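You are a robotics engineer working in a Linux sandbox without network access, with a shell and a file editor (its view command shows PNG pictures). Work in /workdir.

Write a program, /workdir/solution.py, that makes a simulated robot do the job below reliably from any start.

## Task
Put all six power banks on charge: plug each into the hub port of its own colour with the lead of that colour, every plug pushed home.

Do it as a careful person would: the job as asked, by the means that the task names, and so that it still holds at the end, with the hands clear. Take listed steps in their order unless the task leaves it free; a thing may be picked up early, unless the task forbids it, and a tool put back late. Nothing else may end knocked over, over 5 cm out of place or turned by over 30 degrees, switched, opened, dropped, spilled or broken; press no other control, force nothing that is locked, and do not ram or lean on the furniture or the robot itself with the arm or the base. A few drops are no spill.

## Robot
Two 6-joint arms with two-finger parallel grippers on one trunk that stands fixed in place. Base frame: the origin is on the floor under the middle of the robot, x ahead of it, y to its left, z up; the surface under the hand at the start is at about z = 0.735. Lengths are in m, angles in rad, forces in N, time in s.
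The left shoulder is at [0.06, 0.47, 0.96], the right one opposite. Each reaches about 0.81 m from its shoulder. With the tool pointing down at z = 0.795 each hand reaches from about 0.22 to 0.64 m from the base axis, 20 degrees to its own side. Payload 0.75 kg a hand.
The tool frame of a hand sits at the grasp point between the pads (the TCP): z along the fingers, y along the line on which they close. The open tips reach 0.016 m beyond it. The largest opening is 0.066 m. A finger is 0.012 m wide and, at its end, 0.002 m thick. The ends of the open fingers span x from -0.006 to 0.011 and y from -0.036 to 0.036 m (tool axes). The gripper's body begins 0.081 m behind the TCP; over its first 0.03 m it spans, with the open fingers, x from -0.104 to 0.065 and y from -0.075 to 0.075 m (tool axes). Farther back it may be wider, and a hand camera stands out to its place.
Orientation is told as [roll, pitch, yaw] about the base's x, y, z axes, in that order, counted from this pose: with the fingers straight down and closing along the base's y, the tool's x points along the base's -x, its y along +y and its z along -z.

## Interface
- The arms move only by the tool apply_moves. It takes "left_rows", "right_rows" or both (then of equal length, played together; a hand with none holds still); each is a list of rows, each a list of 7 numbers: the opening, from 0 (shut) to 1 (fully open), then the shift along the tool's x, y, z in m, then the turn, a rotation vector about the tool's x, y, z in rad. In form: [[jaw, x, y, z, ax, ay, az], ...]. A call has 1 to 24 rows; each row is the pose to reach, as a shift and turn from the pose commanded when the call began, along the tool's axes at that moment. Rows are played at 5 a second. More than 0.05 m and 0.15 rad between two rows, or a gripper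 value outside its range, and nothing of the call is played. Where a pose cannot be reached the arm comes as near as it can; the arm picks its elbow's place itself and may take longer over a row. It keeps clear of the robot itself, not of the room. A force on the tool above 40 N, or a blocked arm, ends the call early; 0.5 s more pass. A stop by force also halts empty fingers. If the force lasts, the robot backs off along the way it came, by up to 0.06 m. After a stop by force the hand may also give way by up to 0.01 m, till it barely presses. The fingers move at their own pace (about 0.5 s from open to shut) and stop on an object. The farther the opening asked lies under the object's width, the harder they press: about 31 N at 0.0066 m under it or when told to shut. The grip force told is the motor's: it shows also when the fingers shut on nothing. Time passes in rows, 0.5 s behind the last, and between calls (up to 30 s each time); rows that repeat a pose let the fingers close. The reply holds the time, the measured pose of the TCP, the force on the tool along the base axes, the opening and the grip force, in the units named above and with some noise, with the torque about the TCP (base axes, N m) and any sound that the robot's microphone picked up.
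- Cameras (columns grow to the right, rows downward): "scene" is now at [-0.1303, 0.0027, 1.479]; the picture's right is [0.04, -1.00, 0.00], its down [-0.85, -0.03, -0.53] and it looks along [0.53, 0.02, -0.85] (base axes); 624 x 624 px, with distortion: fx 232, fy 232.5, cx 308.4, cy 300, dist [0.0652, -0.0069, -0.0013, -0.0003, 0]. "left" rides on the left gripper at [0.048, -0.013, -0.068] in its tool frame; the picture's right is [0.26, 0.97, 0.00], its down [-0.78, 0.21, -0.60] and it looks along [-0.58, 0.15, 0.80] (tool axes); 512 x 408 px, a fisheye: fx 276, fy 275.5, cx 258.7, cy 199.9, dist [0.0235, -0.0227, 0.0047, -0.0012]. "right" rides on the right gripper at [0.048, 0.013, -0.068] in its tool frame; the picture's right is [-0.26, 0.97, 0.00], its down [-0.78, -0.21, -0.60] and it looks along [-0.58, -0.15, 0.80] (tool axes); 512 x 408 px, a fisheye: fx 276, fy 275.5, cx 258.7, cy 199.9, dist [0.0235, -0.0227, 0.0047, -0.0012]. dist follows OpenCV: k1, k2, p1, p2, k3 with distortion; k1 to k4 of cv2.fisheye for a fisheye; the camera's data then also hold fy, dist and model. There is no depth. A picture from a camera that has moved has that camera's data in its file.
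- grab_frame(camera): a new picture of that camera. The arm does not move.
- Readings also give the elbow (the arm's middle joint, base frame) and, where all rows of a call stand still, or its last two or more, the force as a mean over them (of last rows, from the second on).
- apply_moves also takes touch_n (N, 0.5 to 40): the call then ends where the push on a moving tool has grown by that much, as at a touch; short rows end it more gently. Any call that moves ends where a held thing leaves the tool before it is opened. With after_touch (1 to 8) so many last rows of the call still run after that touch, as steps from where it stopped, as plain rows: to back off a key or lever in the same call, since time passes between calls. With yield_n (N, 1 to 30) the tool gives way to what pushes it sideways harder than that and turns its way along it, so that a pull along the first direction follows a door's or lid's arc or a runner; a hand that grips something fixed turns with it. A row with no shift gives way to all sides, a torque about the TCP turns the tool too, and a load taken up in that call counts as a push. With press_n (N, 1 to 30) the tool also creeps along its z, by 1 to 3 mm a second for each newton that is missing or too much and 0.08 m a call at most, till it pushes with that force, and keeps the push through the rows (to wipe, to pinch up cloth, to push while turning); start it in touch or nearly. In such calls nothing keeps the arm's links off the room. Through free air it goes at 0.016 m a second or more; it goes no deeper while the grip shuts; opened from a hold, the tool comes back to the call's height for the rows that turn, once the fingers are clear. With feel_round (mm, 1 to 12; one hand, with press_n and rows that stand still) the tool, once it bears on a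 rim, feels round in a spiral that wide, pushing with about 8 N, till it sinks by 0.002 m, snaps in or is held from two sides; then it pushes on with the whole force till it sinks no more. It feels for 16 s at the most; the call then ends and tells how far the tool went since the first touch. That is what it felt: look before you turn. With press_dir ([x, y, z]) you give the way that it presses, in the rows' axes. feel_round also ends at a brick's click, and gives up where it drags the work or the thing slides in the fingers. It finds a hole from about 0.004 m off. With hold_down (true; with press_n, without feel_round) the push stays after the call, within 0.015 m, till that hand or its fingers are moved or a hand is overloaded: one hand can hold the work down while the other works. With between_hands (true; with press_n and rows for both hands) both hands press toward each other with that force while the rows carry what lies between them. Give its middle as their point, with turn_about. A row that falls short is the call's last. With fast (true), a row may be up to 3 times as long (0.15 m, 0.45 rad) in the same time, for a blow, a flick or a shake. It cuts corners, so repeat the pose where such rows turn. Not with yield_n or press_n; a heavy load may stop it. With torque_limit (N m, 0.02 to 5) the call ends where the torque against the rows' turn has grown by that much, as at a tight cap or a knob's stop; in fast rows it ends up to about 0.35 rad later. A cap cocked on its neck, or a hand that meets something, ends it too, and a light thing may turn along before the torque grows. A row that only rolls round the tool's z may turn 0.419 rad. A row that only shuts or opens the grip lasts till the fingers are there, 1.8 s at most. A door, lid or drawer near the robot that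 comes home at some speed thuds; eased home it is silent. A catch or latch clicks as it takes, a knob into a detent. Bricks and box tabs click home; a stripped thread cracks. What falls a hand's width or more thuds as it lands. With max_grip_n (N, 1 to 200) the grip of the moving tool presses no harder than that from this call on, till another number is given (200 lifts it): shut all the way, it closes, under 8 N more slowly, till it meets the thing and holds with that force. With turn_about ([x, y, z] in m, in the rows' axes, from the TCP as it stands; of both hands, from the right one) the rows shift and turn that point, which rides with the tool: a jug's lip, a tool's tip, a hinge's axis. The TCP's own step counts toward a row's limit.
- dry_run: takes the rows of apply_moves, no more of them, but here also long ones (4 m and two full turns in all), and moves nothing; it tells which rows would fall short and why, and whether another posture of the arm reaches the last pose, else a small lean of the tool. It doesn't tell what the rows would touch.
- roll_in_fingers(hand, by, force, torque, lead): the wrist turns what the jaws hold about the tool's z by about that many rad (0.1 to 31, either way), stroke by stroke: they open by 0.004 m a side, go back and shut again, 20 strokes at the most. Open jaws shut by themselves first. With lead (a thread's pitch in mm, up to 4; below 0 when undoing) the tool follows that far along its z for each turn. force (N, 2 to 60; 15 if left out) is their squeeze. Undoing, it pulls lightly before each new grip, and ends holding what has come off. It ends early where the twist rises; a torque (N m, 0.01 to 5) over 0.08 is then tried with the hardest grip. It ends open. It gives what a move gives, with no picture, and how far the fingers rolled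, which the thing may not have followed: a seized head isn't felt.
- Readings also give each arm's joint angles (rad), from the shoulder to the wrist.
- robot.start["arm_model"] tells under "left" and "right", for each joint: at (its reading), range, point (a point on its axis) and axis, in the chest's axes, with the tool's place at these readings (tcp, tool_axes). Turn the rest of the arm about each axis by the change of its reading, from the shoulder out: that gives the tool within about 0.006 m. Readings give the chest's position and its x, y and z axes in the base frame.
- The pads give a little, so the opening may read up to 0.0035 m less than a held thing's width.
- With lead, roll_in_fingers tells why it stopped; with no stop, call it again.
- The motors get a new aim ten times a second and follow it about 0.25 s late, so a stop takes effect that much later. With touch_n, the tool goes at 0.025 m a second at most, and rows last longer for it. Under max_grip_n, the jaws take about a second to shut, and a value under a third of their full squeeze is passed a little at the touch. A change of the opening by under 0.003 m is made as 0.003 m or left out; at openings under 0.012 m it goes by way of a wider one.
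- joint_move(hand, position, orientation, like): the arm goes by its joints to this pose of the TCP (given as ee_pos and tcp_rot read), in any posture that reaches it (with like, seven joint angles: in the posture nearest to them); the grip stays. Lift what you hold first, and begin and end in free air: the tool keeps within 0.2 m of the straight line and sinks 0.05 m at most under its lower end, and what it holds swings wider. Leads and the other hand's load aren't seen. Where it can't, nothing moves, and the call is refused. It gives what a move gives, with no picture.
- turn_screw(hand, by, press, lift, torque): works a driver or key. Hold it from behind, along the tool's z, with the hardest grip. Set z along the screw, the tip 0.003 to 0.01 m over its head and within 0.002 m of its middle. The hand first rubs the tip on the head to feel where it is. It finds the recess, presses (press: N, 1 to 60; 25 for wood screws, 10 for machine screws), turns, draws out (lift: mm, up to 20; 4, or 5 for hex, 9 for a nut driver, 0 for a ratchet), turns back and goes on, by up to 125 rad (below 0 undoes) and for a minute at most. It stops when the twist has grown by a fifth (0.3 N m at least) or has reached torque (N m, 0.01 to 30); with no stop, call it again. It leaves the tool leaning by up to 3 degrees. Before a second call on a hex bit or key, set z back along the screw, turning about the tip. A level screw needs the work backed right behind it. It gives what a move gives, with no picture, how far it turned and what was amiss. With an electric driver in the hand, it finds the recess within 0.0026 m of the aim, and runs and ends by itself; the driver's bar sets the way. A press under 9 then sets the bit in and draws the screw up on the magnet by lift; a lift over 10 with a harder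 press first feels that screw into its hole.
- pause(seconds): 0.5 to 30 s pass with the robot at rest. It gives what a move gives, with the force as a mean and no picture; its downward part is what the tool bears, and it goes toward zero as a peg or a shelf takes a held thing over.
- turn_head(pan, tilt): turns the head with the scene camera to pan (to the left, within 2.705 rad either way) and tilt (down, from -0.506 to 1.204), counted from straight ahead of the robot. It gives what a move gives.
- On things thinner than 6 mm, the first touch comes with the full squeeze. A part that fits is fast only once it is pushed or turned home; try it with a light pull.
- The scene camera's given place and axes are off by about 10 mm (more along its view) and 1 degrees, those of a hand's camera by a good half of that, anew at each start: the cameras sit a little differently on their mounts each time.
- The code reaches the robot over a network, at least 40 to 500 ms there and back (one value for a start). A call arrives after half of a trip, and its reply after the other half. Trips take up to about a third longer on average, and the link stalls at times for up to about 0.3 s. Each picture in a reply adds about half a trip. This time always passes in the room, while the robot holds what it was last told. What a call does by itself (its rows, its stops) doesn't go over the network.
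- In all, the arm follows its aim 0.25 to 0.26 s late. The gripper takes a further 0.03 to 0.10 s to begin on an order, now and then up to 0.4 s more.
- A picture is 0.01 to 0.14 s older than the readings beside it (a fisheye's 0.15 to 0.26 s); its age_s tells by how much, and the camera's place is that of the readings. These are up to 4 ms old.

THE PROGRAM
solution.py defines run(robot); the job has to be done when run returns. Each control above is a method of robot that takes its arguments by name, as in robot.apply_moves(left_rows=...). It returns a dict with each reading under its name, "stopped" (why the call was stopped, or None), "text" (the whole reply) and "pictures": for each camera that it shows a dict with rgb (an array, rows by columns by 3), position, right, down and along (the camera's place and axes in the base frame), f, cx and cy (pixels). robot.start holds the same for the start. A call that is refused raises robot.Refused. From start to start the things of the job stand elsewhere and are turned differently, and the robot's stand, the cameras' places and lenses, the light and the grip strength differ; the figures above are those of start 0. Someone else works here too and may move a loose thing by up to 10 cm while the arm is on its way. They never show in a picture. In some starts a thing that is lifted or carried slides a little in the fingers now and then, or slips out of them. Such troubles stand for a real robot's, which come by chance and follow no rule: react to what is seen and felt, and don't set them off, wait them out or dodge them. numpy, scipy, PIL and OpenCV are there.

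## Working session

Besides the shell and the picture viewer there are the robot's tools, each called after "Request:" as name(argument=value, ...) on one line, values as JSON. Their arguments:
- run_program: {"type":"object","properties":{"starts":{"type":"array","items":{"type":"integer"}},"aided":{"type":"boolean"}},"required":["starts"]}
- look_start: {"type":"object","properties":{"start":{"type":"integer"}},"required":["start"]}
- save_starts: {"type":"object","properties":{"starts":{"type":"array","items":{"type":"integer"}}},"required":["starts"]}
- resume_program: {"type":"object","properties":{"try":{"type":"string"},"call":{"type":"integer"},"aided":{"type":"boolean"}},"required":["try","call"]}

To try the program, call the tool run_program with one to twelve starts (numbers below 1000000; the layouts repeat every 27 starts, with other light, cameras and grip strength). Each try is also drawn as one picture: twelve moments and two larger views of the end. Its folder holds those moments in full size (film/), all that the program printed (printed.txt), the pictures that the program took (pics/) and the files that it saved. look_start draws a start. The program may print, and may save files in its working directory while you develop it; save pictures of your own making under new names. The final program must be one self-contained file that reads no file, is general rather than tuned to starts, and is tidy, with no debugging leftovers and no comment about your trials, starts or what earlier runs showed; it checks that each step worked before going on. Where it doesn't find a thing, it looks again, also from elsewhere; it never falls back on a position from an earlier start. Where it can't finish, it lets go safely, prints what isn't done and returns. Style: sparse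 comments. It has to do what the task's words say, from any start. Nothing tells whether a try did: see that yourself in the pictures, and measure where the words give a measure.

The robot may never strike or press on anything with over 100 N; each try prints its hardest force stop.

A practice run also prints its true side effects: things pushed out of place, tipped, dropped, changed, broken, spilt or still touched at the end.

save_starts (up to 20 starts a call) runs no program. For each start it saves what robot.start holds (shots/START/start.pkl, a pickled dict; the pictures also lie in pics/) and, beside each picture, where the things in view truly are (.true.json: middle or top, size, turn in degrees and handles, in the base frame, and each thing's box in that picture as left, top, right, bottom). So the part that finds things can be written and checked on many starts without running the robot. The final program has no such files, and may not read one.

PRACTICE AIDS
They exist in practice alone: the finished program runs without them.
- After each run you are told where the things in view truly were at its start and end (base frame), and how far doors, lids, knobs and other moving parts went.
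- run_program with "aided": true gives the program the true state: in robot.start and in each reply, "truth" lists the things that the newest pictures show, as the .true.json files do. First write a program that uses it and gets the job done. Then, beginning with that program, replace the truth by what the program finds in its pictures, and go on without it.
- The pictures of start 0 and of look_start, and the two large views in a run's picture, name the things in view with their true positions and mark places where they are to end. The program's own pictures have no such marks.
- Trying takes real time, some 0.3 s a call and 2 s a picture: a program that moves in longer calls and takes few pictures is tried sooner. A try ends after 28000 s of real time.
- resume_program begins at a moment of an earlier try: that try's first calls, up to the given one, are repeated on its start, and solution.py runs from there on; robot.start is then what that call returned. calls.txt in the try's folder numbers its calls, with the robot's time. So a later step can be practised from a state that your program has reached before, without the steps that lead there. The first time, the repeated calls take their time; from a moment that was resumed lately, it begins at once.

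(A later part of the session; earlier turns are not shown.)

```bash
cd /workdir; cat src/g_job.py
```

```text
# ---------------------------------------------------------------- the job

KEYS = [(colour, kind) for colour in range(6) for kind in (WIDE, NARROW)]
FORCES = (1.5, 4, 7, 9.5, 12, 14, 16, 18, 20, 22)
BRACE = 13
FERRIES = 5
GUARD = 25
TIP_OVER = 0.75
SLIPS = [(0, 0, 0), (0.004, 0, 0), (-0.004, 0, 0), (0, 0.003, 0), (0, -0.003, 0), (0, -0.006, 0), (0, 0, 0.2), (0, 0, -0.2), (0, 0, 0.45), (0, 0, -0.45)]
Sighting = namedtuple("Sighting", "pose rank crowd")


def plug_outline(pic, X, kind, pad=0.0, grow=0):
    half = BODY[kind] / 2 + pad
    return pic.outline(put(X, corners((-BODY[kind][0] - BOOT[0] - pad, -half[1], -half[2]), (BLADE[kind][0] + pad, half[1], half[2]))), grow)


def crowding(pic, key, X, back):
    """How much of the room that the fingers need is taken by cords or plugs."""
    colour, kind = key
    x, half = -back * BODY[kind][0], girth(X, kind) / 2
    beside = lattice((x - 0.009, half + 0.001, -0.002), (x + 0.009, half + 0.011, -0.002), 0.001)
    uv = pic.pixels(put(righted(X), np.r_[beside, beside * (1, -1, 1)]))
    shown = pic.sees(uv) & ~pic.lookup(plug_outline(pic, X, kind, grow=2), uv)
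    return float((pic.lookup(pic.maps, uv).max(0)[shown] > 0.5).sum() / max(shown.sum(), 100))


def level_hold(hold, kind):
    """The pads centre a plug and set it square; only its place between them and its pitch are free."""
    back = pose(-0.7 * BODY[kind][0] * EX)
    T = hold @ back
    ahead = T[:3, 0] * (1, 0, 1) / norm(T[[0, 2], 0])
    side = np.sign(T[1, 1]) * EY
    return pose(T[:3, 3] * (1, 0, 1), np.c_[ahead, side, np.cross(ahead, side)]) @ inv(back)


class Job:
    def __init__(self, robot):
        self.robot, self.arms = robot, [Arm(robot, "left"), Arm(robot, "right")]
        self.arms[0].other, self.arms[1].other = self.arms[::-1]
        self.station, self.edge, self.bank_shift = None, 0.28, np.zeros(6)
        self.gripped, self.grip_width = None, 0.0
        self.seen, self.fresh, self.guess, self.hint, self.lines, self.last = {}, set(), {}, {}, {}, None
        self.offered, self.home, self.unsure = set(), set(), True
        self.tries, self.snags, self.fails, self.pushes, self.tugs, self.tips, self.ferries = (Counter() for _ in range(7))

    def room(self, but=None):
        return Room(self.station, (self.home | self.offered) - {but}, self.edge)

    # ------------------------------------------------------------ getting about

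    def rest_pose(self, arm):
        return upright((0.36, 0.5 * arm.side, 1.05))

    def travel(self, arm, goal, width, but=None):
        for other in self.arms:
            if other is not arm and norm(gap(other.tool, self.rest_pose(other))[:3]) > 0.05:
                self.go(other, self.rest_pose(other), FULL)
        self.go(arm, goal, width, but)

    def go(self, arm, goal, width, but=None):
        if arm.adrift:
            self.rise(arm)
        way = free_way(arm, goal, max(width, arm.width), self.room(but))
        if way is None:
            raise Snag("found no way for the hand")
        if arm.tool[2, 3] < TABLE + 0.11 and len(way) > 1:
            arm.move(way.pop(0), rest=0)
        arm.move(*way, jaw=width, step=0.04)

    def recover(self):
        """Lets go of what is held, low over the table if it can, and brings the hands clear."""
        for arm in self.arms:
            for step in (self.let_go, self.rise):
                try:
                    step(arm)
                except (Snag, self.robot.Refused):
                    pass

    def let_go(self, arm):
        if arm.jaw > 0:
            return
        try:
            over = put(inv(self.station), put(arm.tool, TIP * EZ))
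            if arm.width > 0.0008 and (over[0] < -0.035 or abs(over[1]) > 0.22):
                arm.move(moved(arm.tool, min(0, 0.012 - over[2]) * EZ), step=0.01, touch_n=20)
        finally:
            arm.open_to(arm.width + 0.01)

    def rise(self, arm):
        if arm.tool[2, 3] < TABLE + 0.14:
            arm.move(arm.tool @ pose(-0.03 * EZ))
            arm.move(eased(arm, arm.tool, 0.15))
        if arm.adrift:
            arm.swing(self.rest_pose(arm))

    # ------------------------------------------------------------ setting up

    def calibrate(self, arm):
        """Finds where the hand's camera sits, from pictures of the fingers."""
        for x, y, tilt in ((0.40, 0.40, 0), (0.40, 0.52, 0.2), (0.46, 0.46, 0.6)):
            arm.move(upright((x, y * arm.side, 0.96), 0, tilt))
            shots = []
            for width in (0.036, FULL):
                arm.open_to(width)
                shots.append((arm.look(), arm.width))
            fit = fit_mount(shots, inv(arm.read) @ shots[-1][0].told)
            log('mount', arm.hand, show(inv(fit.pose)), '%.2f' % fit.share)  #D
            if fit.share > 0.8:
                arm.mount = inv(fit.pose)
                return arm.move(self.rest_pose(arm))
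        raise Snag("could not find the fingers in their camera's picture")

    def fit_station(self, pic, S, pivot, sigma, rough):
        start = station_search(pic, S, pivot, sigma)[0] if rough else None
        views = [(pic, pic.cam, lambda M: station_edges(M, self.bank_shift, self.home))]
        return Fit(views, S, pivot, sigma, (8, 5, 3, 2, 1.5), start=start, groups=15, grow=0.4, slack=[(1 + k, EY, 0.0008) for k in range(6)])

    def find_station(self):
        """Finds the hub and the table's edge, and squares each arm's readings with the hub."""
        for arm in self.arms:
            if self.station is not None:
                self.go(arm, self.rest_pose(arm), FULL)
        scene = Picture(self.robot.grab_frame(camera="scene")["pictures"]["scene"])
        score, rough = station_from_afar(scene)
        if score < 0.4:
            raise Snag("did not find the hub")
        self.station, views = rough, []
        for arm in self.arms:
            for x, y, z in ((-0.03, 0.15, 0.13), (-0.06, 0.17, 0.16), (-0.05, 0.12, 0.14)):
                self.travel(arm, eased(arm, upright(put(rough, (x, y * arm.side, z)), heading(rough), 0.5), 0), FULL)
                pic = shot(arm, 'station')
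                self.hide_plugs(pic, rough, self.room().plugs, 0.004)
                fit = self.fit_station(pic, rough, pose(pic.cam[:3, 3]), np.r_[0.025, 0.025, 0.015, 0.06, 0.06, 0.07], True)
                log('station', arm.hand, '%.2f %d' % (fit.share, fit.count), show(fit.pose), fit.slack * 1e3)  #D
                if fit.share > 0.75 - 0.01 * len(self.home) and fit.count > 70 - 2 * len(self.home):
                    break
            else:
                raise Snag("could not make out the hub's ports")
            self.bank_shift += fit.slack
            views.append((arm.read, inv(fit.pose) @ arm.tool))
        read, local = (np.array([view[k][:2, 3] for view in views]) for k in (0, 1))
        yaw = wrap(np.arctan2(*(read[0] - read[1])[::-1]) - np.arctan2(*(local[0] - local[1])[::-1]))
        self.station = flat(*(read.mean(0) - rot(yaw * EZ)[:2, :2] @ local.mean(0)), TABLE, yaw)
        for arm, (read, local) in zip(self.arms, views):
            T = self.station @ local
            arm.skew, arm.shift = T[:3, :3] @ read[:3, :3].T, T[:3, 3] - read[:3, 3]
        xs = np.arange(0.15, rough[0, 3] - 0.06, 0.003)
        light = np.median(scene.from_above(scene.rgb.mean(-1), xs, rough[1, 3] + np.linspace(-0.25, 0.25, 50), TABLE)[0], 1)
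        dark = np.flatnonzero(light < 0.72 * light[-5:].mean())
        self.edge = (xs[dark[-1]] if len(dark) else xs[0]) + self.station[0, 3] - rough[0, 3]
        self.unsure = False
        log('S', show(self.station), 'edge %.3f' % self.edge, [(a.shift * 1e3, rotvec(a.skew) / DEG) for a in self.arms])  #D

    # ------------------------------------------------------------ finding plugs

    def hide_plugs(self, pic, S, keys, pad):
        for key in keys:
            pic.hidden |= plug_outline(pic, S @ port(key), key[1], pad)

    def hide_hub(self, pic):
        for box in HUB:
            pic.hidden |= pic.outline(put(self.station, corners(np.maximum(box[0], (-1, -1, 0.004)), box[1])))
        self.hide_plugs(pic, self.station, self.room().plugs, 0.004)

    def anchor(self, pic):
        """Corrects a picture's camera pose by the hub, where enough of the hub is in view."""
        hidden = pic.hidden.copy()
        self.hide_plugs(pic, self.station, self.room().plugs, 0.002)
        if pic.sees(pic.pixels(put(self.station, PORT_EDGES[:, :3]))).sum() > 40:
            fit = self.fit_station(pic, self.station, pose(pic.cam[:3, 3]), np.repeat((0.007, 0.03), 3), True)
            if fit.share > 0.7 and fit.count > 50:
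                near = min(KEYS, key=lambda key: norm((self.station @ port(key) - pic.cam)[:2, 3]))
                self.follow_hub(fit.pose, near, (0.012, 0.022), (0, 0.9))
                pic.cam = self.station @ inv(fit.pose) @ pic.cam
                SHOTS[-1]['cam'] = pic.cam  #D
        pic.hidden = hidden

    def view(self, spot, height, tag):
        """A picture of a place on the table, from above."""
        options = [(arm, upright((spot[0] - height * np.tan(tilt) + shift, spot[1], TABLE + height), 0, tilt))
                   for tilt, shift in ((0, 0), (-0.25, 0.02), (0.25, -0.01), (0.5, -0.02)) for arm in self.arms]
        costs = [max(arm.strain([T])[0], 0.6) + 0.01 * k + 0.05 * (arm.tool[2, 3] > 1) + (clearance([T], FULL, self.room())[0] < 0.015)
                 for k, (arm, T) in enumerate(options)]
        arm, T = options[np.argmin(costs)]
        self.travel(arm, eased(arm, T, 0), FULL)
        pic = shot(arm, tag)
        self.anchor(pic)
        return pic

    def glance(self, spot, height, colours):
        """Looks at a place and notes the loose plugs of these colours."""
        pic = self.view(spot, height, 'glance')
        self.hide_hub(pic)
        for colour in colours:
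            kinds = [kind for kind in (WIDE, NARROW) if (colour, kind) not in self.room().plugs]
            for at in thick_spots(pic, colour, np.add(spot[:2], (0.04, 0)), 0.2) if kinds else ():
                (score, X), kind = max(((plug_guess(pic, colour, kind, at), kind) for kind in kinds), key=lambda guess: guess[0][0])
                key, rank = (colour, kind), score - norm(X[:3, 3] - pic.cam[:3, 3])
                log('   saw', name(key), '%.2f' % score, X[:2, 3] * 1e3, '%.0f' % (heading(X) / DEG))  #D
                self.hint[colour] = max(self.hint.get(colour, (-1,)), (rank, *at))
                if score > 0.55 and (key not in self.fresh or rank > self.seen[key].rank or rank > 0.55 and norm(X[:2, 3] - self.guess[key]) > 0.035):
                    self.seen[key] = Sighting(X, rank, min(crowding(pic, key, X, back) for back in (0.45, 0.7)))
                    self.guess[key] = X[:2, 3]
                    self.fresh.add(key)
        return pic

    def viewpoints(self):
        y, near = self.station[1, 3], max(self.edge + 0.08, 0.31)
        side = [(near, 0.2), (near, 0.42), (near + 0.14, 0.45), (near + 0.28, 0.46), (near + 0.28, 0.3), (near + 0.14, 0.28)]
        return [np.array([x, y + sign * dy]) for sign in (1, -1) for x, dy in side] + [np.array([near, y])]

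    def clear_view(self, key):
        return key in self.fresh and self.seen[key].rank > 0.5

    def survey(self):
        for spot in self.viewpoints():
            colours = {key[0] for key in KEYS if key not in self.home and not self.clear_view(key)}
            own = {colour for colour in colours if (colour < 3) == (spot[1] > self.station[1, 3])}
            if own:
                self.glance(spot, 0.17, own)

    def locate(self, keys):
        """Looks for a lead's loose plugs where the first of them should be, and then all over the table."""
        key = keys[0]
        self.fresh -= set(keys)
        self.hint.pop(key[0], None)
        guess = self.guess.get(key, put(self.station, (0, 0.3 if key[0] < 3 else -0.3, 0))[:2])
        spots = sorted(self.viewpoints(), key=lambda spot: norm(spot - guess))
        if len(keys) == 1:
            spots = [spot for spot in spots if norm(spot - (self.station @ port(mate(key)))[:2, 3]) < CORD + 0.05]
        spots, done = [guess - (0.025, 0)] + spots, []
        while spots and not self.clear_view(key) and (len(done) < 4 or not self.fresh & set(keys)):
            rank, *at = self.hint.get(key[0], (0, 0, 0))
            closer = [at + np.array(shift) for shift in ((-0.015, 0), (-0.04, 0.035), (-0.04, -0.035)) if rank > 0.15]
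            closer = [spot for spot in closer if all(norm(spot - other) > 0.025 for other in done)]
            done.append(closer[0] if closer else spots.pop(0))
            self.glance(done[-1], 0.14 if closer or len(done) == 1 else 0.17, {key[0]})
        for key in set(keys) - self.fresh:
            self.seen.pop(key, None)

    # ------------------------------------------------------------ choosing the next step

    def loose(self, colour):
        """A lead's plugs that aren't home, the left one first, so that the other stays on the side that is still free."""
        def cost(key):
            if key not in self.seen:
                return 1
            here, there = (put(inv(self.station) @ self.seen.get(k, self.seen[key]).pose, -0.02 * EX) for k in (key, mate(key)))
            return 0.25 * (here[1] < there[1]) + 0.1 * self.fails[key]
        return sorted((key for key in KEYS if key[0] == colour and key not in self.home), key=cost)

    def queue(self):
        """The unfinished leads from left to right; one that gives much trouble waits till the others are done."""
        return sorted((colour for colour in range(6) if self.loose(colour) and self.tries[colour] < 30),
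                      key=lambda colour: self.snags[colour] // 6 + self.tries[colour] // 15)

    def unplugged(self):
        """The leads that lie on the table with both ends."""
        return [colour for colour in range(6) if all(key[0] != colour for key in self.room().plugs)]

    def footprint(self, colour):
        """Points on the table where a lead lies."""
        keys, plugs = [(colour, WIDE), (colour, NARROW)], self.room().plugs
        if plugs >= set(keys):
            return put(self.station, lattice((-0.13, PORT_Y[colour] - 0.06, 0), (0, PORT_Y[colour] + 0.01, 0), 0.015))
        poses = [self.station @ port(key) if key in plugs else self.seen[key].pose for key in keys if key in plugs or key in self.seen]
        length = 0.04 if colour in self.lines else HAIRPIN
        return np.vstack([put(X, np.outer(np.arange(0.01, -length, -0.01), EX)) for X in poses] + [self.lines.get(colour, np.zeros((0, 3)))])

    def taken(self, colour):
        return np.vstack([np.full((1, 3), 9.0)] + [self.footprint(other) for other in range(6) if other != colour])

    def in_lane(self, colour):
        """Another loose lead that lies where this one is to go, if there is any."""
        for other in self.unplugged():
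            gaps = box_gap(put(inv(self.station), self.footprint(other)) * (1, 1, 0), *lane(colour))
            if other != colour and self.ferries[other] < FERRIES - 2 and (gaps < 0.002).any():
< truncated lines 281-530 >
...< np.interp(fit.share, (0.6, 0.9), (24, 14 if rough else 8)):
            self.unsure = True
            log(self.portinfo)  #D
            raise Snag("could not make out the port")
        return fit.pose, fit.pose @ port(key) @ pose((self.bank_shift + fit.slack)[key[0]] * (key[1] == NARROW) * EY)

    def fit_seated(self, pic, key):
        """The fit of a plug in its port, and its pose in the port's axes."""
        hidden = pic.hidden.copy()
        self.hide_plugs(pic, self.station, [key], 0.003)
        S, P = self.fit_port(pic, key, self.station, True)
        self.follow_hub(S, key)
        others = cv2.erode((np.delete(pic.maps, [key[0], WHITE], 0).max(0) > 0.5).astype(np.uint8), np.ones((3, 3)))
        pic.hidden = hidden | (cv2.dilate(others, np.ones((7, 7))) > 0)
        fit = fit_plug(pic, key, P, (0.005, 0.0005, 0.0005, 0.02, 0.04, 0.03), [P @ pose(-t * EX) for t in (0, 0.003, 0.006)], True)
        if fit.share < 0.75:
            starts = [P @ twist((-0.004, 0, 0, 0, pitch, yaw)) for pitch in (-0.25, -0.1, 0.1) for yaw in (-0.24, -0.12, 0, 0.12, 0.24)]
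            askew = fit_plug(pic, key, P, (0.005, 0.001, 0.001, 0.05, 0.12, 0.15), starts, True)
            fit = askew if askew.merit > fit.merit + 8 else fit
        log('  seat', self.portinfo, 'p %d %.2f' % (fit.count, fit.share), show(inv(P) @ fit.pose))  #D
        return fit, inv(P) @ fit.pose

    def follow_hub(self, S, key, offs=(0.005, 0.015), shares=(0.25, 0.85)):
        """Shifts the station's pose toward a new sight of it; small differences are mostly the arm's own error."""
        old, new = self.station @ port(key), S @ port(key)
        T = between(old, new, np.interp(norm(gap(old, new)[:2]), offs, shares))
        self.station = flat(*T[:2, 3], TABLE + port(key)[2, 3], heading(T)) @ inv(port(key))

    def sight(self, arm, key, hold, S, tag, rough=False):
        """The plug's pose in the hand, the station's pose and the port's, all from one picture."""
        self.check_grip(arm, key)
        pic = shot(arm, tag, 1)
        hold = self.fit_hold(pic, arm, key, hold)
        pic.hidden |= plug_outline(pic, arm.tool @ hold, key[1], grow=1)
        S, P = self.fit_port(pic, key, S, rough)
        log('  %-5s' % tag, self.holdinfo, self.portinfo, 'hold', hold[:3, 3] * 1e3, '%.1f' % (np.arctan2(hold[2, 0], -hold[0, 0]) / DEG), 'tip', show(inv(P) @ arm.tool @ hold @ pose(BLADE[key[1]][0] * EX)))  #D
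        return hold, S, P

    def stroke(self, arm, aim, axis):
        """Backs off and comes up to a commanded pose in one even move, so that the joints' friction repeats."""
        back = moved(aim, -STAND_OFF * axis)
        arm.play(steps(arm.aim, back, 0.01, 0.05) + [back] + steps(back, aim, 0.004, 1) + [aim])

    def line_up(self, arm, key, hold, S, P, offset):
        """Brings the tip of the blade into the mouth of the port."""
        tip = pose(BLADE[key[1]][0] * EX)
        wanted = lambda depth: P @ pose(np.r_[depth, offset]) @ inv(hold @ tip)
        arm.move(wanted(-0.006), step=0.004)
        for k in range(9):
            hold, S, P = self.sight(arm, key, hold, S, 'al%d' % k)
            miss = untwist(inv(P @ pose(np.r_[0, offset])) @ arm.tool @ hold @ tip)
            if abs(miss[1:3]).max() < 0.0007 + 0.0001 * k and miss[0] > -0.0015 and norm(miss[3:]) < 0.05:
                return hold, S, P
            change = gap(arm.tool, wanted(0.0005 if k else -0.0005)) * (0.7 if k else 1)
            self.stroke(arm, pose(arm.aim[:3, 3] + change[:3], rot(change[3:]) @ arm.aim[:3, :3]), P[:3, 0])
        raise Snag(f"could not line up the {name(key)}")

    def push(self, arm, key, P, depth):
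        """Pushes straight in, harder while nothing gives; tells whether the plug snapped home."""
        axis, start, lag, snaps = P[:3, 0], arm.read, arm.lag, arm.snaps
        stage, gone = 0, 0.0
        while stage < len(FORCES) and arm.snaps == snaps and depth + gone < BLADE[key[1]][0] + 0.006:
            if FORCES[stage] > 10 and depth + gone < 0.002:
                break
            arm.lean(moved(start, (gone + 0.0005) * axis), FORCES[stage] * axis, lag)
            shift = put(arm.read, 0.013 * EZ) - put(start, 0.013 * EZ)
            log('   push %.1f' % FORCES[stage], shift @ P[:3, :3] * 1e3, 'F', arm.force @ P[:3, :3], *txt(arm))  #D
            stage += shift @ axis - gone < 0.0012
            gone = shift @ axis
        arm.lean(moved(start, gone * axis), -axis, lag)
        self.pushes[key] += stage == len(FORCES)
        return arm.snaps > snaps

    def press_home(self, arm, key, hold, S, P):
        """Pushes till the plug snaps in, three times at most; tells whether the blade may be in the port."""
        tip, snaps = pose(BLADE[key[1]][0] * EX), arm.snaps
        depth = (inv(P) @ arm.tool @ hold @ tip)[0, 3]
        try:
            for _ in range(3):
                if self.push(arm, key, P, depth):
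                    break
                hold, S, P = self.sight(arm, key, hold, S, 'end', True)
                miss = untwist(inv(P) @ arm.tool @ hold @ tip)
                if miss[0] < 0.0011 or abs(miss[1:3]).max() > 0.003:
                    return False
                if norm(miss[3:]) > 0.06:
                    self.straighten(arm, key, hold, P)
                depth = max(miss[0], 0.002)
        except Snag as trouble:
            print(trouble)
            self.pushes[key] += arm.adrift
        self.pushes[key] += 2 * (arm.snaps > snaps)
        return True

    def straighten(self, arm, key, hold, P):
        """Sets a plug that stands in its port square with it."""
        out = (inv(P) @ arm.tool @ hold)[0, 3]
        arm.move(P @ pose(out * EX) @ inv(hold), step=0.004)

    @contextmanager
    def braced(self, worker, key):
        """Holds the hub down with the other hand where a push toward one of its ends would slide it round."""
        arm = self.arms[worker is self.arms[0]]
        spot = plan_brace(arm, key, self.station) if abs(port(key)[1, 3]) > 0.05 else None
        if spot is None:
            yield
            return
        self.go(arm, moved(spot, 0.04 * EZ), 0.04)
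        pic = shot(arm, 'brace')
        self.anchor(pic)
        spot = moved(spot, gap(spot, arm.tool @ arm.mount @ inv(pic.cam) @ spot)[:3])
        arm.move(moved(spot, 0.015 * EZ), moved(spot, 0.004 * EZ), jaw=0, step=0.008)
        lag = arm.lag
        try:
            arm.lean(arm.as_read(spot), -BRACE * EZ, lag)
            log('  brace', arm.hand, show(inv(self.station) @ spot @ pose(TIP * EZ)), gap(spot, arm.tool)[:3] * 1e3, arm.force)  #D
            yield
        finally:
            arm.lean(arm.read, np.zeros(3), lag)
            arm.move(moved(arm.tool, 0.04 * EZ), step=0.015)

    def dock(self, arm, key, hold):
        """Puts a held plug into its port and lets go; if it won't enter, it is laid down in front of the hub."""
        S = self.station
        self.pushes[key] = 0
        try:
            hold, S, P = self.sight(arm, key, hold, S, 'entry', True)
            self.offered.add(key)
            arm.move(stand_off(key, S) @ inv(hold), step=0.012)
            with self.braced(arm, key):
                hold, S, P = self.sight(arm, key, hold, S, 'down', True)
                for offset in ((0, 0), (0, 0), (0, 0.0012), (0, -0.0012)):
                    hold, S, P = self.line_up(arm, key, hold, S, P, np.array(offset))
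                    if self.press_home(arm, key, hold, S, P):
                        return self.release(arm)
                    arm.move(stand_off(key, S) @ inv(hold), step=0.004)
            raise Snag(f"the {name(key)} did not go in")
        except Snag:
            if arm.jaw == 0 and arm.width > 0.005:
                X = S @ flat(-0.06, port(key)[1, 3], BODY[key[1]][2] / 2, 0)
                arm.move(stand_off(key, S) @ inv(hold), moved(X, port(key)[2, 3] * EZ) @ inv(hold), step=0.008)
                self.lay_down(arm, key, hold, X)
            raise

    def redock(self, key, X):
        """Takes a plug that stands part of the way in its port, and pushes it home."""
        log('AGAIN', name(key))  #D
        plan = self.port_plan(key)
        X = self.confirmed(key, self.fit_seated(self.approach(key, plan, X), key)[0])
        arm, hold = plan.arm, self.pick(key, plan, X)
        try:
            with self.braced(arm, key):
                hold, S, P = self.sight(arm, key, hold, self.station, 'again', True)
                self.straighten(arm, key, hold, P)
                self.press_home(arm, key, *self.sight(arm, key, hold, S, 'again'))
        finally:
            self.release(arm)
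        self.inspect(key, arm)

    def port_plan(self, key):
        options = [(dock_effort(arm, key, usual_hold(key[1], tilt), self.room(key)) + (tilt - 0.45) ** 2, arm, tilt) for arm in self.arms for tilt in TILTS]
        cost, arm, tilt = min(options, key=lambda option: option[0])
        return Plan(cost, arm, tilt, False, None, True)

    def inspect(self, key, arm=None):
        """Looks at a port and notes whether its plug is home; tells the plug's pose if it is only part of the way in."""
        plan, X, pushed = self.port_plan(key), None, self.pushes[key] >= 2
        for view in ([None] if arm else []) + [(0.075 - 0.03 * key[1], 0), (0.04, 0.012), (0.04, -0.012), (0.02, 0)]:
            if view:
                arm, at = plan.arm, self.station @ port(key) @ pose(view[1] * EY)
                self.travel(arm, moved(grip_pose(at, key[1], plan.tilt), view[0] * EZ), 0.04, key)
            else:
                arm.open_to(0.04)
            fit, off = self.fit_seated(shot(arm, 'seat'), key)
            if fit.share > 0.55 and fit.count > 12:
                if pushed and off[0, 3] > -0.002 and norm(rotvec(off)) < 0.09:
                    self.home.add(key)
                    self.offered.discard(key)
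                    return None
                X, pushed = fit.pose, pushed and X is None
                if not pushed:
                    break
        self.home.discard(key)
        (self.offered.discard if X is None else self.offered.add)(key)
        self.guess[key] = put(self.station, (-0.05, port(key)[1, 3], 0))[:2]
        self.pushes[key] = min(self.pushes[key], 1)
        return X

    # ------------------------------------------------------------ the whole

    def bring(self, key, plan, again=False):
        """Takes a plug from the table to its port, or to a place on the way."""
        log('PLAN', name(key), 'cost %.2f' % plan.cost, plan.arm.hand, plan.tilt, plan.turned, 'dock' if plan.docks else show(inv(self.station) @ plan.goal), 'from', show(inv(self.station) @ self.seen[key].pose))  #D
        self.last = key
        self.fails[key] += not again
        before = self.seen[key].pose
        pic = self.approach(key, plan, before)
        self.hide_plugs(pic, self.station, self.room().plugs, 0.004)
        X = self.confirmed(key, refind_plug(pic, key, before))
        if on_side(X) != on_side(before):
            self.seen[key] = self.seen[key]._replace(pose=X)
            plan = None if again else self.plan(key)
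            if plan is None:
                raise Snag(f"found no grip on the {name(key)} as it lies")
            return self.bring(key, plan, True)
        back = min((0.7, 0.55, 0.4, 0.82), key=lambda back: crowding(pic, key, X, back) + 0.03 * abs(back - 0.7))
        hold = self.pick(key, plan, X, back)
        self.tips[key] += on_side(X)
        self.carry(key, plan, hold)
        self.fails[key] = 0
        if plan.docks:
            self.dock(plan.arm, key, hold)
            self.inspect(key, plan.arm)
        else:
            self.lay_down(plan.arm, key, hold, plan.goal)

    def begin(self, colour):
        """Clears a loose lead's lane, or brings the lead to its berth, or from there plugs in its first end."""
        if self.in_lane(colour) is None:
            view = self.study(colour, lambda: self.berthed(colour))
        other = self.in_lane(colour)
        if other is not None:
            log('NOTE', COLOURS[other], 'is in the lane of', COLOURS[colour])  #D
            return self.ferry(other, *self.study(other))
        key = self.loose(colour)[0]
        plan = self.berthed(colour) and self.fails[key] < 2 and plan_direct(self.arms, key, self.seen[key].pose, self.room())
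        if plan:
            return self.bring(key, plan)
        log('   lies', *[show(inv(self.station) @ self.seen[k].pose) + ' %.2f' % self.seen[k].crowd for k in self.loose(colour) if k in self.fresh])  #D
        self.ferry(colour, *view)

    def step(self, colour):
        """Brings a lead a step nearer to being plugged in."""
        if self.unsure:
            self.find_station()
        for key in ((colour, WIDE), (colour, NARROW)):
            doubt = self.fails[mate(key)] if key in self.home else key in self.pushes and key not in self.seen
            X = self.inspect(key) if doubt or key in self.offered else None
            if X is not None:
                self.last = key
                return self.redock(key, X)
        if colour in self.unplugged() and self.ferries[colour] < FERRIES:
            return self.begin(colour)
        if self.loose(colour):
            self.locate(self.loose(colour))
            keys = self.loose(colour)
            for key in keys:
                plan = self.plan(key) if key in self.fresh and self.fails[key] % 3 < 2 else None
                if plan:
                    return self.bring(key, plan)
            self.last = keys[self.tries[colour] % len(keys)]
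            self.fails[self.last] += 1
            self.tug(self.last)

    def attempt(self, action, *args):
        try:
            action(*args)
            return True
        except (Snag, self.robot.Refused) as trouble:
            print(f"{trouble}; trying again")
            self.recover()
            return False

    def set_up(self):
        for arm in self.arms:
            arm.move(self.rest_pose(arm))
        for arm in self.arms:
            if arm.mount is None:
                self.calibrate(arm)
        self.find_station()
        self.survey()

    def work(self):
        if not any(self.attempt(self.set_up) for _ in range(3)):
            return
        while self.queue():
            while self.queue():
                colour = self.queue()[0]
                self.tries[colour] += 1
                done = self.attempt(self.step, colour)
                self.snags[colour] = 0 if done else self.snags[colour] + 1
                if done: log('HOME' if self.last in self.home else 'STEP', name(self.last), CALLS[0])  #D
                if sum(self.tries.values()) > len(self.home) + LIMIT[0]: return  #D
            for key in sorted(self.home):
                any(self.attempt(self.inspect, key) for _ in range(2))
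            log('CHECKED', len(self.home), CALLS[0])  #D

    def finish(self):
        self.recover()
        for arm in self.arms:
            self.attempt(self.go, arm, self.rest_pose(arm), FULL)
```

```bash
cd /workdir; sed -n 278,532p src/g_job.py
```

```text
        for other in self.unplugged():
            gaps = box_gap(put(inv(self.station), self.footprint(other)) * (1, 1, 0), *lane(colour))
            if other != colour and self.ferries[other] < FERRIES - 2 and (gaps < 0.002).any():
                return other
        return None

    def berthed(self, colour):
        """Whether both plugs of a lead lie flat, side by side and free, a little to the right of their ports."""
        keys = self.loose(colour)
        if not self.fresh >= set(keys):
            return False
        left, right = (inv(self.station) @ self.seen[key].pose for key in keys)
        x, y = left[:2, 3] - berth(colour) - (0, 0.025)
        near = abs(x) < 0.05 and y > -0.06 or self.ferries[colour] and abs(x) < 0.13 and y > -0.15
        neat = all(abs(heading(X)) < 1.1 and not on_side(X) for X in (left, right)) and left[1, 3] - right[1, 3] > 0.02
        return near and y < 0.035 and neat and all(self.seen[key].crowd < 0.08 for key in keys)

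    def plan(self, key):
        """A plug on its side is tipped over as it is put down, each time the other way round if both ways are open."""
        X, room = self.seen[key].pose, self.room()
        relay = lambda roll: plan_relay(self.arms, key, X, room, np.vstack([self.taken(key[0]), self.footprint(key[0])[-8:]]), roll)
        if on_side(X):
            roll = TIP_OVER * (-1) ** self.tips[key]
            return relay(roll) or relay(-roll)
        direct = plan_direct(self.arms, key, X, room)
        if direct and direct.cost < 1.2:
            return direct
        other = relay(0)
        return other if other and (not direct or other.cost + 0.3 < direct.cost) else direct

    # ------------------------------------------------------------ taking and carrying

    def approach(self, key, plan, X):
        """Brings the open hand near a plug and takes a picture."""
        grip, width = grip_pose(X, key[1], plan.tilt, plan.turned), girth(X, key[1]) + SPARE
        width = 0.04 if clearance([moved(grip, 0.012 * EZ)], 0.04, self.room(key))[0] > 0.008 else width
        self.travel(plan.arm, moved(grip, 0.018 * EZ) @ pose(-0.032 * EZ), width, key)
        return shot(plan.arm, 'mid')

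    def confirmed(self, key, fit):
        log(' mid %.2f %d' % (fit.share, fit.count), show(fit.pose))  #D
        if fit.share < 0.55 or fit.count < 20:
            raise Snag(f"the {name(key)} is not where it was")
        return fit.pose

    def pick(self, key, plan, X, back=0.7):
        """Takes a plug that the hand is near, and tells its pose in the tool's axes."""
        arm, kind, width, edgewise = plan.arm, key[1], girth(X, key[1]), on_side(X)
        above = lambda height: moved(grip_pose(X, kind, plan.tilt, plan.turned, back), height * EZ)
        arm.move(above(0.024), above(0.012))
        pic = shot(arm, 'near')
        fit = fit_plug(pic, key, X, (0.003, 0.003, 0.003, 0.04, 0.05, 0.04), [X, nudged(pic, key, X)])
        log(' near %.2f %d' % (fit.share, fit.count), show(fit.pose), back)  #D
        if fit.share < 0.5 or on_side(fit.pose) != edgewise:
            raise Snag(f"lost sight of the {name(key)}")
        X = fit.pose
        arm.settle(above(0.01), 0.0015, 0.008, jaw=width + SPARE)
        arm.settle(above(0), 0.001, 0.007, step=0.005)
        log(' down', gap(above(0), arm.tool)[:3] * 1e3, arm.force)  #D
        pic = shot(arm, 'open')
        fit = fit_plug(pic, key, X, (0.0012, 0.001, 0.001, 0.02, 0.02, 0.02))
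        if fit.share < 0.55:
            fit = fit_plug(pic, key, nudged(pic, key, X), (0.002, 0.001, 0.0015, 0.02, 0.02, 0.04))
        hold = inv(arm.tool) @ righted(fit.pose if fit.share > 0.55 else X)
        arm.open_to(0)
        log(' open %.2f %d' % (fit.share, fit.count), show(hold), 'width', arm.width, arm.grip)  #D
        if not -0.003 < arm.width - width < -0.0002:
            raise Snag(f"missed the {name(key)}")
        self.gripped, self.grip_width = level_hold(hold, kind), arm.width
        return self.gripped

    def check_grip(self, arm, key):
        if arm.width < self.grip_width - 0.0025:
            self.guess[key] = arm.tool[:2, 3]
            raise Snag(f"the {name(key)} slipped out of the fingers")

    def carry(self, key, plan, hold):
        arm, loose = plan.arm, mate(key) not in self.home
        start = arm.tool @ hold
        way = carry_way(arm, key, hold, start, plan.goal, self.room())
        if way is None:
            raise Snag(f"found no way for the {name(key)}")
        try:
            arm.move(*way[:-1], step=0.015, touch_n=GUARD)
        finally:
            self.guess[key] = arm.tool[:2, 3]
            self.lines.pop(key[0], None)
            if loose:
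                self.guess[mate(key)] = towed(self.guess.get(mate(key), start[:2, 3]), [T @ hold for T in way[:-1]], key[1])
        self.check_grip(arm, key)
        log(' carried', arm.force, arm.width)  #D

    def lay_down(self, arm, key, hold, X):
        arm.settle(moved(X @ inv(hold), 0.003 * EZ), 0.002, step=0.012)
        self.offered.discard(key)
        self.release(arm)
        self.guess[key] = X[:2, 3]

    def release(self, arm):
        arm.open_to(arm.width + 0.011)
        arm.move(arm.tool @ pose(-0.035 * EZ), step=0.012)

    def take_cord(self, arm, colour, stretch, grip):
        """Grips a stretch of cord; tells by how much it lay off its expected place."""
        self.travel(arm, moved(grip, 0.03 * EZ), 0.03)
        pic, grid = shot(arm, 'hover'), np.array([(a, b, 0) for a, b in product(np.linspace(-0.025, 0.025, 51), repeat=2)])
        shown = pic.lookup(cv2.GaussianBlur(cv2.dilate(pic.maps[colour], np.ones((3, 3))), (0, 0), 2), pic.pixels(stretch + grid[:, None])).mean(1)
        k = (shown - 5 * np.linalg.norm(grid, axis=1)).argmax()
        if shown[k] < 0.4:
            raise Snag(f"the {COLOURS[colour]} cord is not where it was")
        grip = moved(grip, grid[k] - 0.01 * ramp(put(grip, TIP * EZ)[0], self.edge, self.edge - 0.02) * EZ)
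        arm.settle(moved(grip, 0.018 * EZ), 0.002, 0.008, jaw=0.02)
        arm.settle(grip, 0.005, step=0.005)
        arm.open_to(0)
        log('  tug shift %.0f,%.0f %.2f width %.1f' % (*grid[k, :2] * 1e3, shown[k], arm.width * 1e3), gap(grip, arm.tool)[:3] * 1e3, arm.force)  #D
        if not 0.0008 < arm.width < 0.0045:
            raise Snag(f"missed the {COLOURS[colour]} cord")
        return grid[k]

    def study(self, colour, enough=lambda: False):
        """Looks at a loose lead as a whole; gives the picture and the line of its cord."""
        keys, best = [(colour, WIDE), (colour, NARROW)], (None, ())
        for shift in ((-0.02, 0), (-0.05, 0.04), (-0.05, -0.04)):
            if not self.seen.keys() & keys:
                self.locate(keys)
            if not self.seen.keys() & keys:
                raise Snag(f"did not find the {COLOURS[colour]} lead")
            spot = self.footprint(colour).mean(0)[:2] + shift
            self.fresh -= set(keys)
            self.lines.pop(colour, None)
            pic = self.glance(spot, 0.17, self.unplugged())
            plugs = [(self.seen[key].pose, key[1]) for key in keys if key in self.fresh]
            if not plugs:
                self.locate(keys)
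                continue
            line, whole = lead_line(pic, colour, plugs, self.edge)
            log('  line', COLOURS[colour], len(line), whole)  #D
            SHOTS[-1]['line'] = line  #D
            if whole:
                self.lines[colour] = line
            if whole or enough():
                return pic, line
            best = max(best, (pic, line), key=lambda view: len(view[1]))
        return best

    def ferry(self, colour, pic, line, waiting=()):
        """Moves a loose lead as near to its berth as there is room; a lead that lies on it is moved instead."""
        if len(line) < 30:
            raise Snag(f"could not follow the {COLOURS[colour]} cord")
        others = [other for other in self.unplugged() if other not in (colour, *waiting) and self.ferries[other] < FERRIES - 2]
        top = lying_on(pic, colour, line, others)
        if top is not None:
            log('NOTE', COLOURS[top], 'lies on', COLOURS[colour])  #D
            return self.ferry(top, *self.study(top), (colour, *waiting))
        before = self.queue()[:self.queue().index(colour)] if colour in self.queue() else self.queue()
        taken = np.vstack([self.taken(colour)] + [put(self.station, lattice(*lane(other), 0.015)) for other in before])
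        crowd = cord_crowding([pic], line) + np.random.default_rng(sum(self.tries.values())).random(len(line)) * min(0.2 * self.ferries[colour], 0.6)
        self.ferries[colour] += 1
        plan = plan_ferry(self.arms, line, crowd, *places(colour, self.room(), taken), self.room())
        if plan is None:
            raise Snag(f"found no way to move the {COLOURS[colour]} lead")
        arm, i, way, spot = plan
        log('FERRY', COLOURS[colour], arm.hand, i, (inv(self.station) @ spot)[:2, 3] * 1e3, '%.0f' % (heading(inv(self.station) @ spot) / DEG))  #D
        self.take_cord(arm, colour, line[i - 8:i + 9], way[0])
        arm.move(moved(arm.tool, 0.1 * EZ), step=0.015, touch_n=GUARD)
        arm.move(*way[1:3], step=0.02, rest=3)
        if SCENE: self.robot.grab_frame(camera='scene')  #D
        arm.move(*way[3:], step=0.01)
        if arm.width < 0.0008:
            raise Snag(f"the {COLOURS[colour]} lead slipped out of the fingers")
        self.release(arm)
        self.lines.pop(colour, None)
        self.last = (colour, WIDE)  #D
        for key, y in (((colour, WIDE), 0.025), ((colour, NARROW), -0.025)):
            self.seen[key], self.guess[key], self.fails[key] = Sighting(spot @ pose(y * EY), 0, 0), put(spot, y * EY)[:2], 0
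            self.fresh.discard(key)

    def find_cord(self, key):
        """Pictures of a lead, its cord's line from this plug's end on, and how many points at the start are only guessed."""
        colour, kind = key
        from_mate = mate(key) in self.home and (key not in self.fresh or self.tugs[key] % 2)
        if from_mate:
            X = self.station @ port(mate(key))
            starts, ways = [boot_end(X, 1 - kind)], [-X[:3, 0]]
            front = put(self.station, (-0.06, port(mate(key))[1, 3], 0))[:2]
            spot = front + np.clip((self.guess.get(key, front) - front) / 2, -0.05, 0.05)
        elif key in self.fresh:
            X = self.seen[key].pose
            starts, ways, spot = [boot_end(X, kind)], [-X[:3, 0]], put(X, -0.08 * EX)[:2]
        elif colour in self.hint:
            spot = np.array(self.hint[colour][1:])
            ways = [rot(a * EZ)[0] for a in np.arange(24) * 15 * DEG]
            starts = [np.r_[spot, CORD_Z] + 0.015 * way for way in ways]
        else:
            raise Snag(f"did not find the {name(key)}")
        spot = spot + np.random.default_rng(self.tugs[key]).uniform(-0.01, 0.01, 2) * min(self.tugs[key] - 1, 3)
        pics = [self.view(spot + shift, 0.17, 'cord') for shift in ((-0.02, 0.055), (0.02, 0), (-0.02, -0.055), (-0.06, 0))]
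        line = follow_cord(pics, colour, starts, ways, CORD if from_mate else 0.7 * CORD, self.edge)
        log('  cord', 'from mate' * from_mate, len(line), put(inv(self.station), line[::5]).round(3).tolist())  #D
        if len(line) < (32 if from_mate and self.tugs[key] < 4 else 8):
            raise Snag(f"could not follow the {COLOURS[colour]} cord")
        if not from_mate:
            return pics, line, 0
        guessed = round(CORD / LINK) + 1 - len(line)
        return pics, np.r_[line, line[-1] + np.outer(np.arange(1, guessed + 1), (line[-1] - line[-4]) * (1, 1, 0) / 3)][::-1], guessed

    def tug(self, key):
        """Draws a plug that can't be gripped out into the open, by its cord."""
        self.tugs[key] += 1
        pics, line, guessed = self.find_cord(key)
        crowd = cord_crowding(pics, line) + np.random.default_rng(self.tugs[key]).random(len(line)) * min(0.3 * (self.tugs[key] - 1), 1)
        crowd[:guessed + 1] = np.inf
        plan = plan_tug(self.arms, key, line, self.room(), self.taken(key[0]), crowd)
        if plan is None:
            raise Snag(f"found no grip on the {COLOURS[key[0]]} cord")
        arm, i, way = plan
        log('TUG', name(key), arm.hand, i, show(inv(self.station) @ way[0]), 'by', (way[-1] - way[0])[:3, 3] * 1e3)  #D
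        shift = self.take_cord(arm, key[0], line[max(i - 3, 0):i + 4], way[0])
        way = [moved(T, shift) for T in way]
        arm.move(*way[1:], step=0.006, touch_n=GUARD)
        shot(arm, 'tugged')  #D
        self.release(arm)
        self.guess[key] = line[0, :2] + (way[-1] - way[0])[:2, 3]
        self.fails[key] = 0

    # ------------------------------------------------------------ plugging in

    def fit_hold(self, pic, arm, key, hold):
        """The plug's pose between the pads; where it doesn't fit well, a wider search shows whether it has slid."""
        X, last, hidden = arm.tool @ self.gripped, arm.tool @ hold, pic.hidden
        pic.hidden = finger_shadow(pic, arm.mount, arm.width, 0, (np.sign(arm.mount[1, 3]),))
        fit = kept = fit_plug(pic, key, X, (0.0012, 0.0003, 0.0012, 0.01, 0.05, 0.01), [last])
        if kept.share < 0.72:
            pivot = last @ pose(-0.7 * BODY[key[1]][0] * EX)
            starts = [pivot @ twist((x, 0, z, 0, pitch, 0)) @ inv(pivot) @ last for x, z, pitch in SLIPS]
            slid = fit_plug(pic, key, X, (0.004, 0.0003, 0.003, 0.01, 0.2, 0.01), starts)
            if slid.merit > kept.merit + 6:
                fit, self.gripped = slid, level_hold(inv(arm.tool) @ slid.pose, key[1])
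        pic.hidden = hidden
        self.holdinfo = 'p %d %.2f%s' % (fit.count, fit.share, ' SLID(%.2f)' % kept.share * (fit is not kept))  #D
        return inv(arm.tool) @ fit.pose if fit.share > 0.45 else hold

    def fit_port(self, pic, key, S, rough):
        """The station's pose and the port's."""
        self.hide_plugs(pic, S, self.room(key).plugs, 0.002)
        sigma, fits = np.repeat((0.008, 0.015) if rough else (0.003, 0.006), 3), []
        for spread, searched in ((1, False), (1, True), (2.5, True)):
            fits.append(self.fit_station(pic, S, S @ port(key), spread * sigma, searched))
            fit = max(fits, key=lambda fit: fit.merit)
            if fit.share > 0.7 and (searched or not rough):
                break
        self.portinfo = 's %d %.2f' % (fit.count, fit.share)  #D
        if fit.share < 0.5 or fit.count < np.interp(fit.share, (0.6, 0.9), (24, 14 if rough else 8)):
            self.unsure = True
            log(self.portinfo)  #D
```

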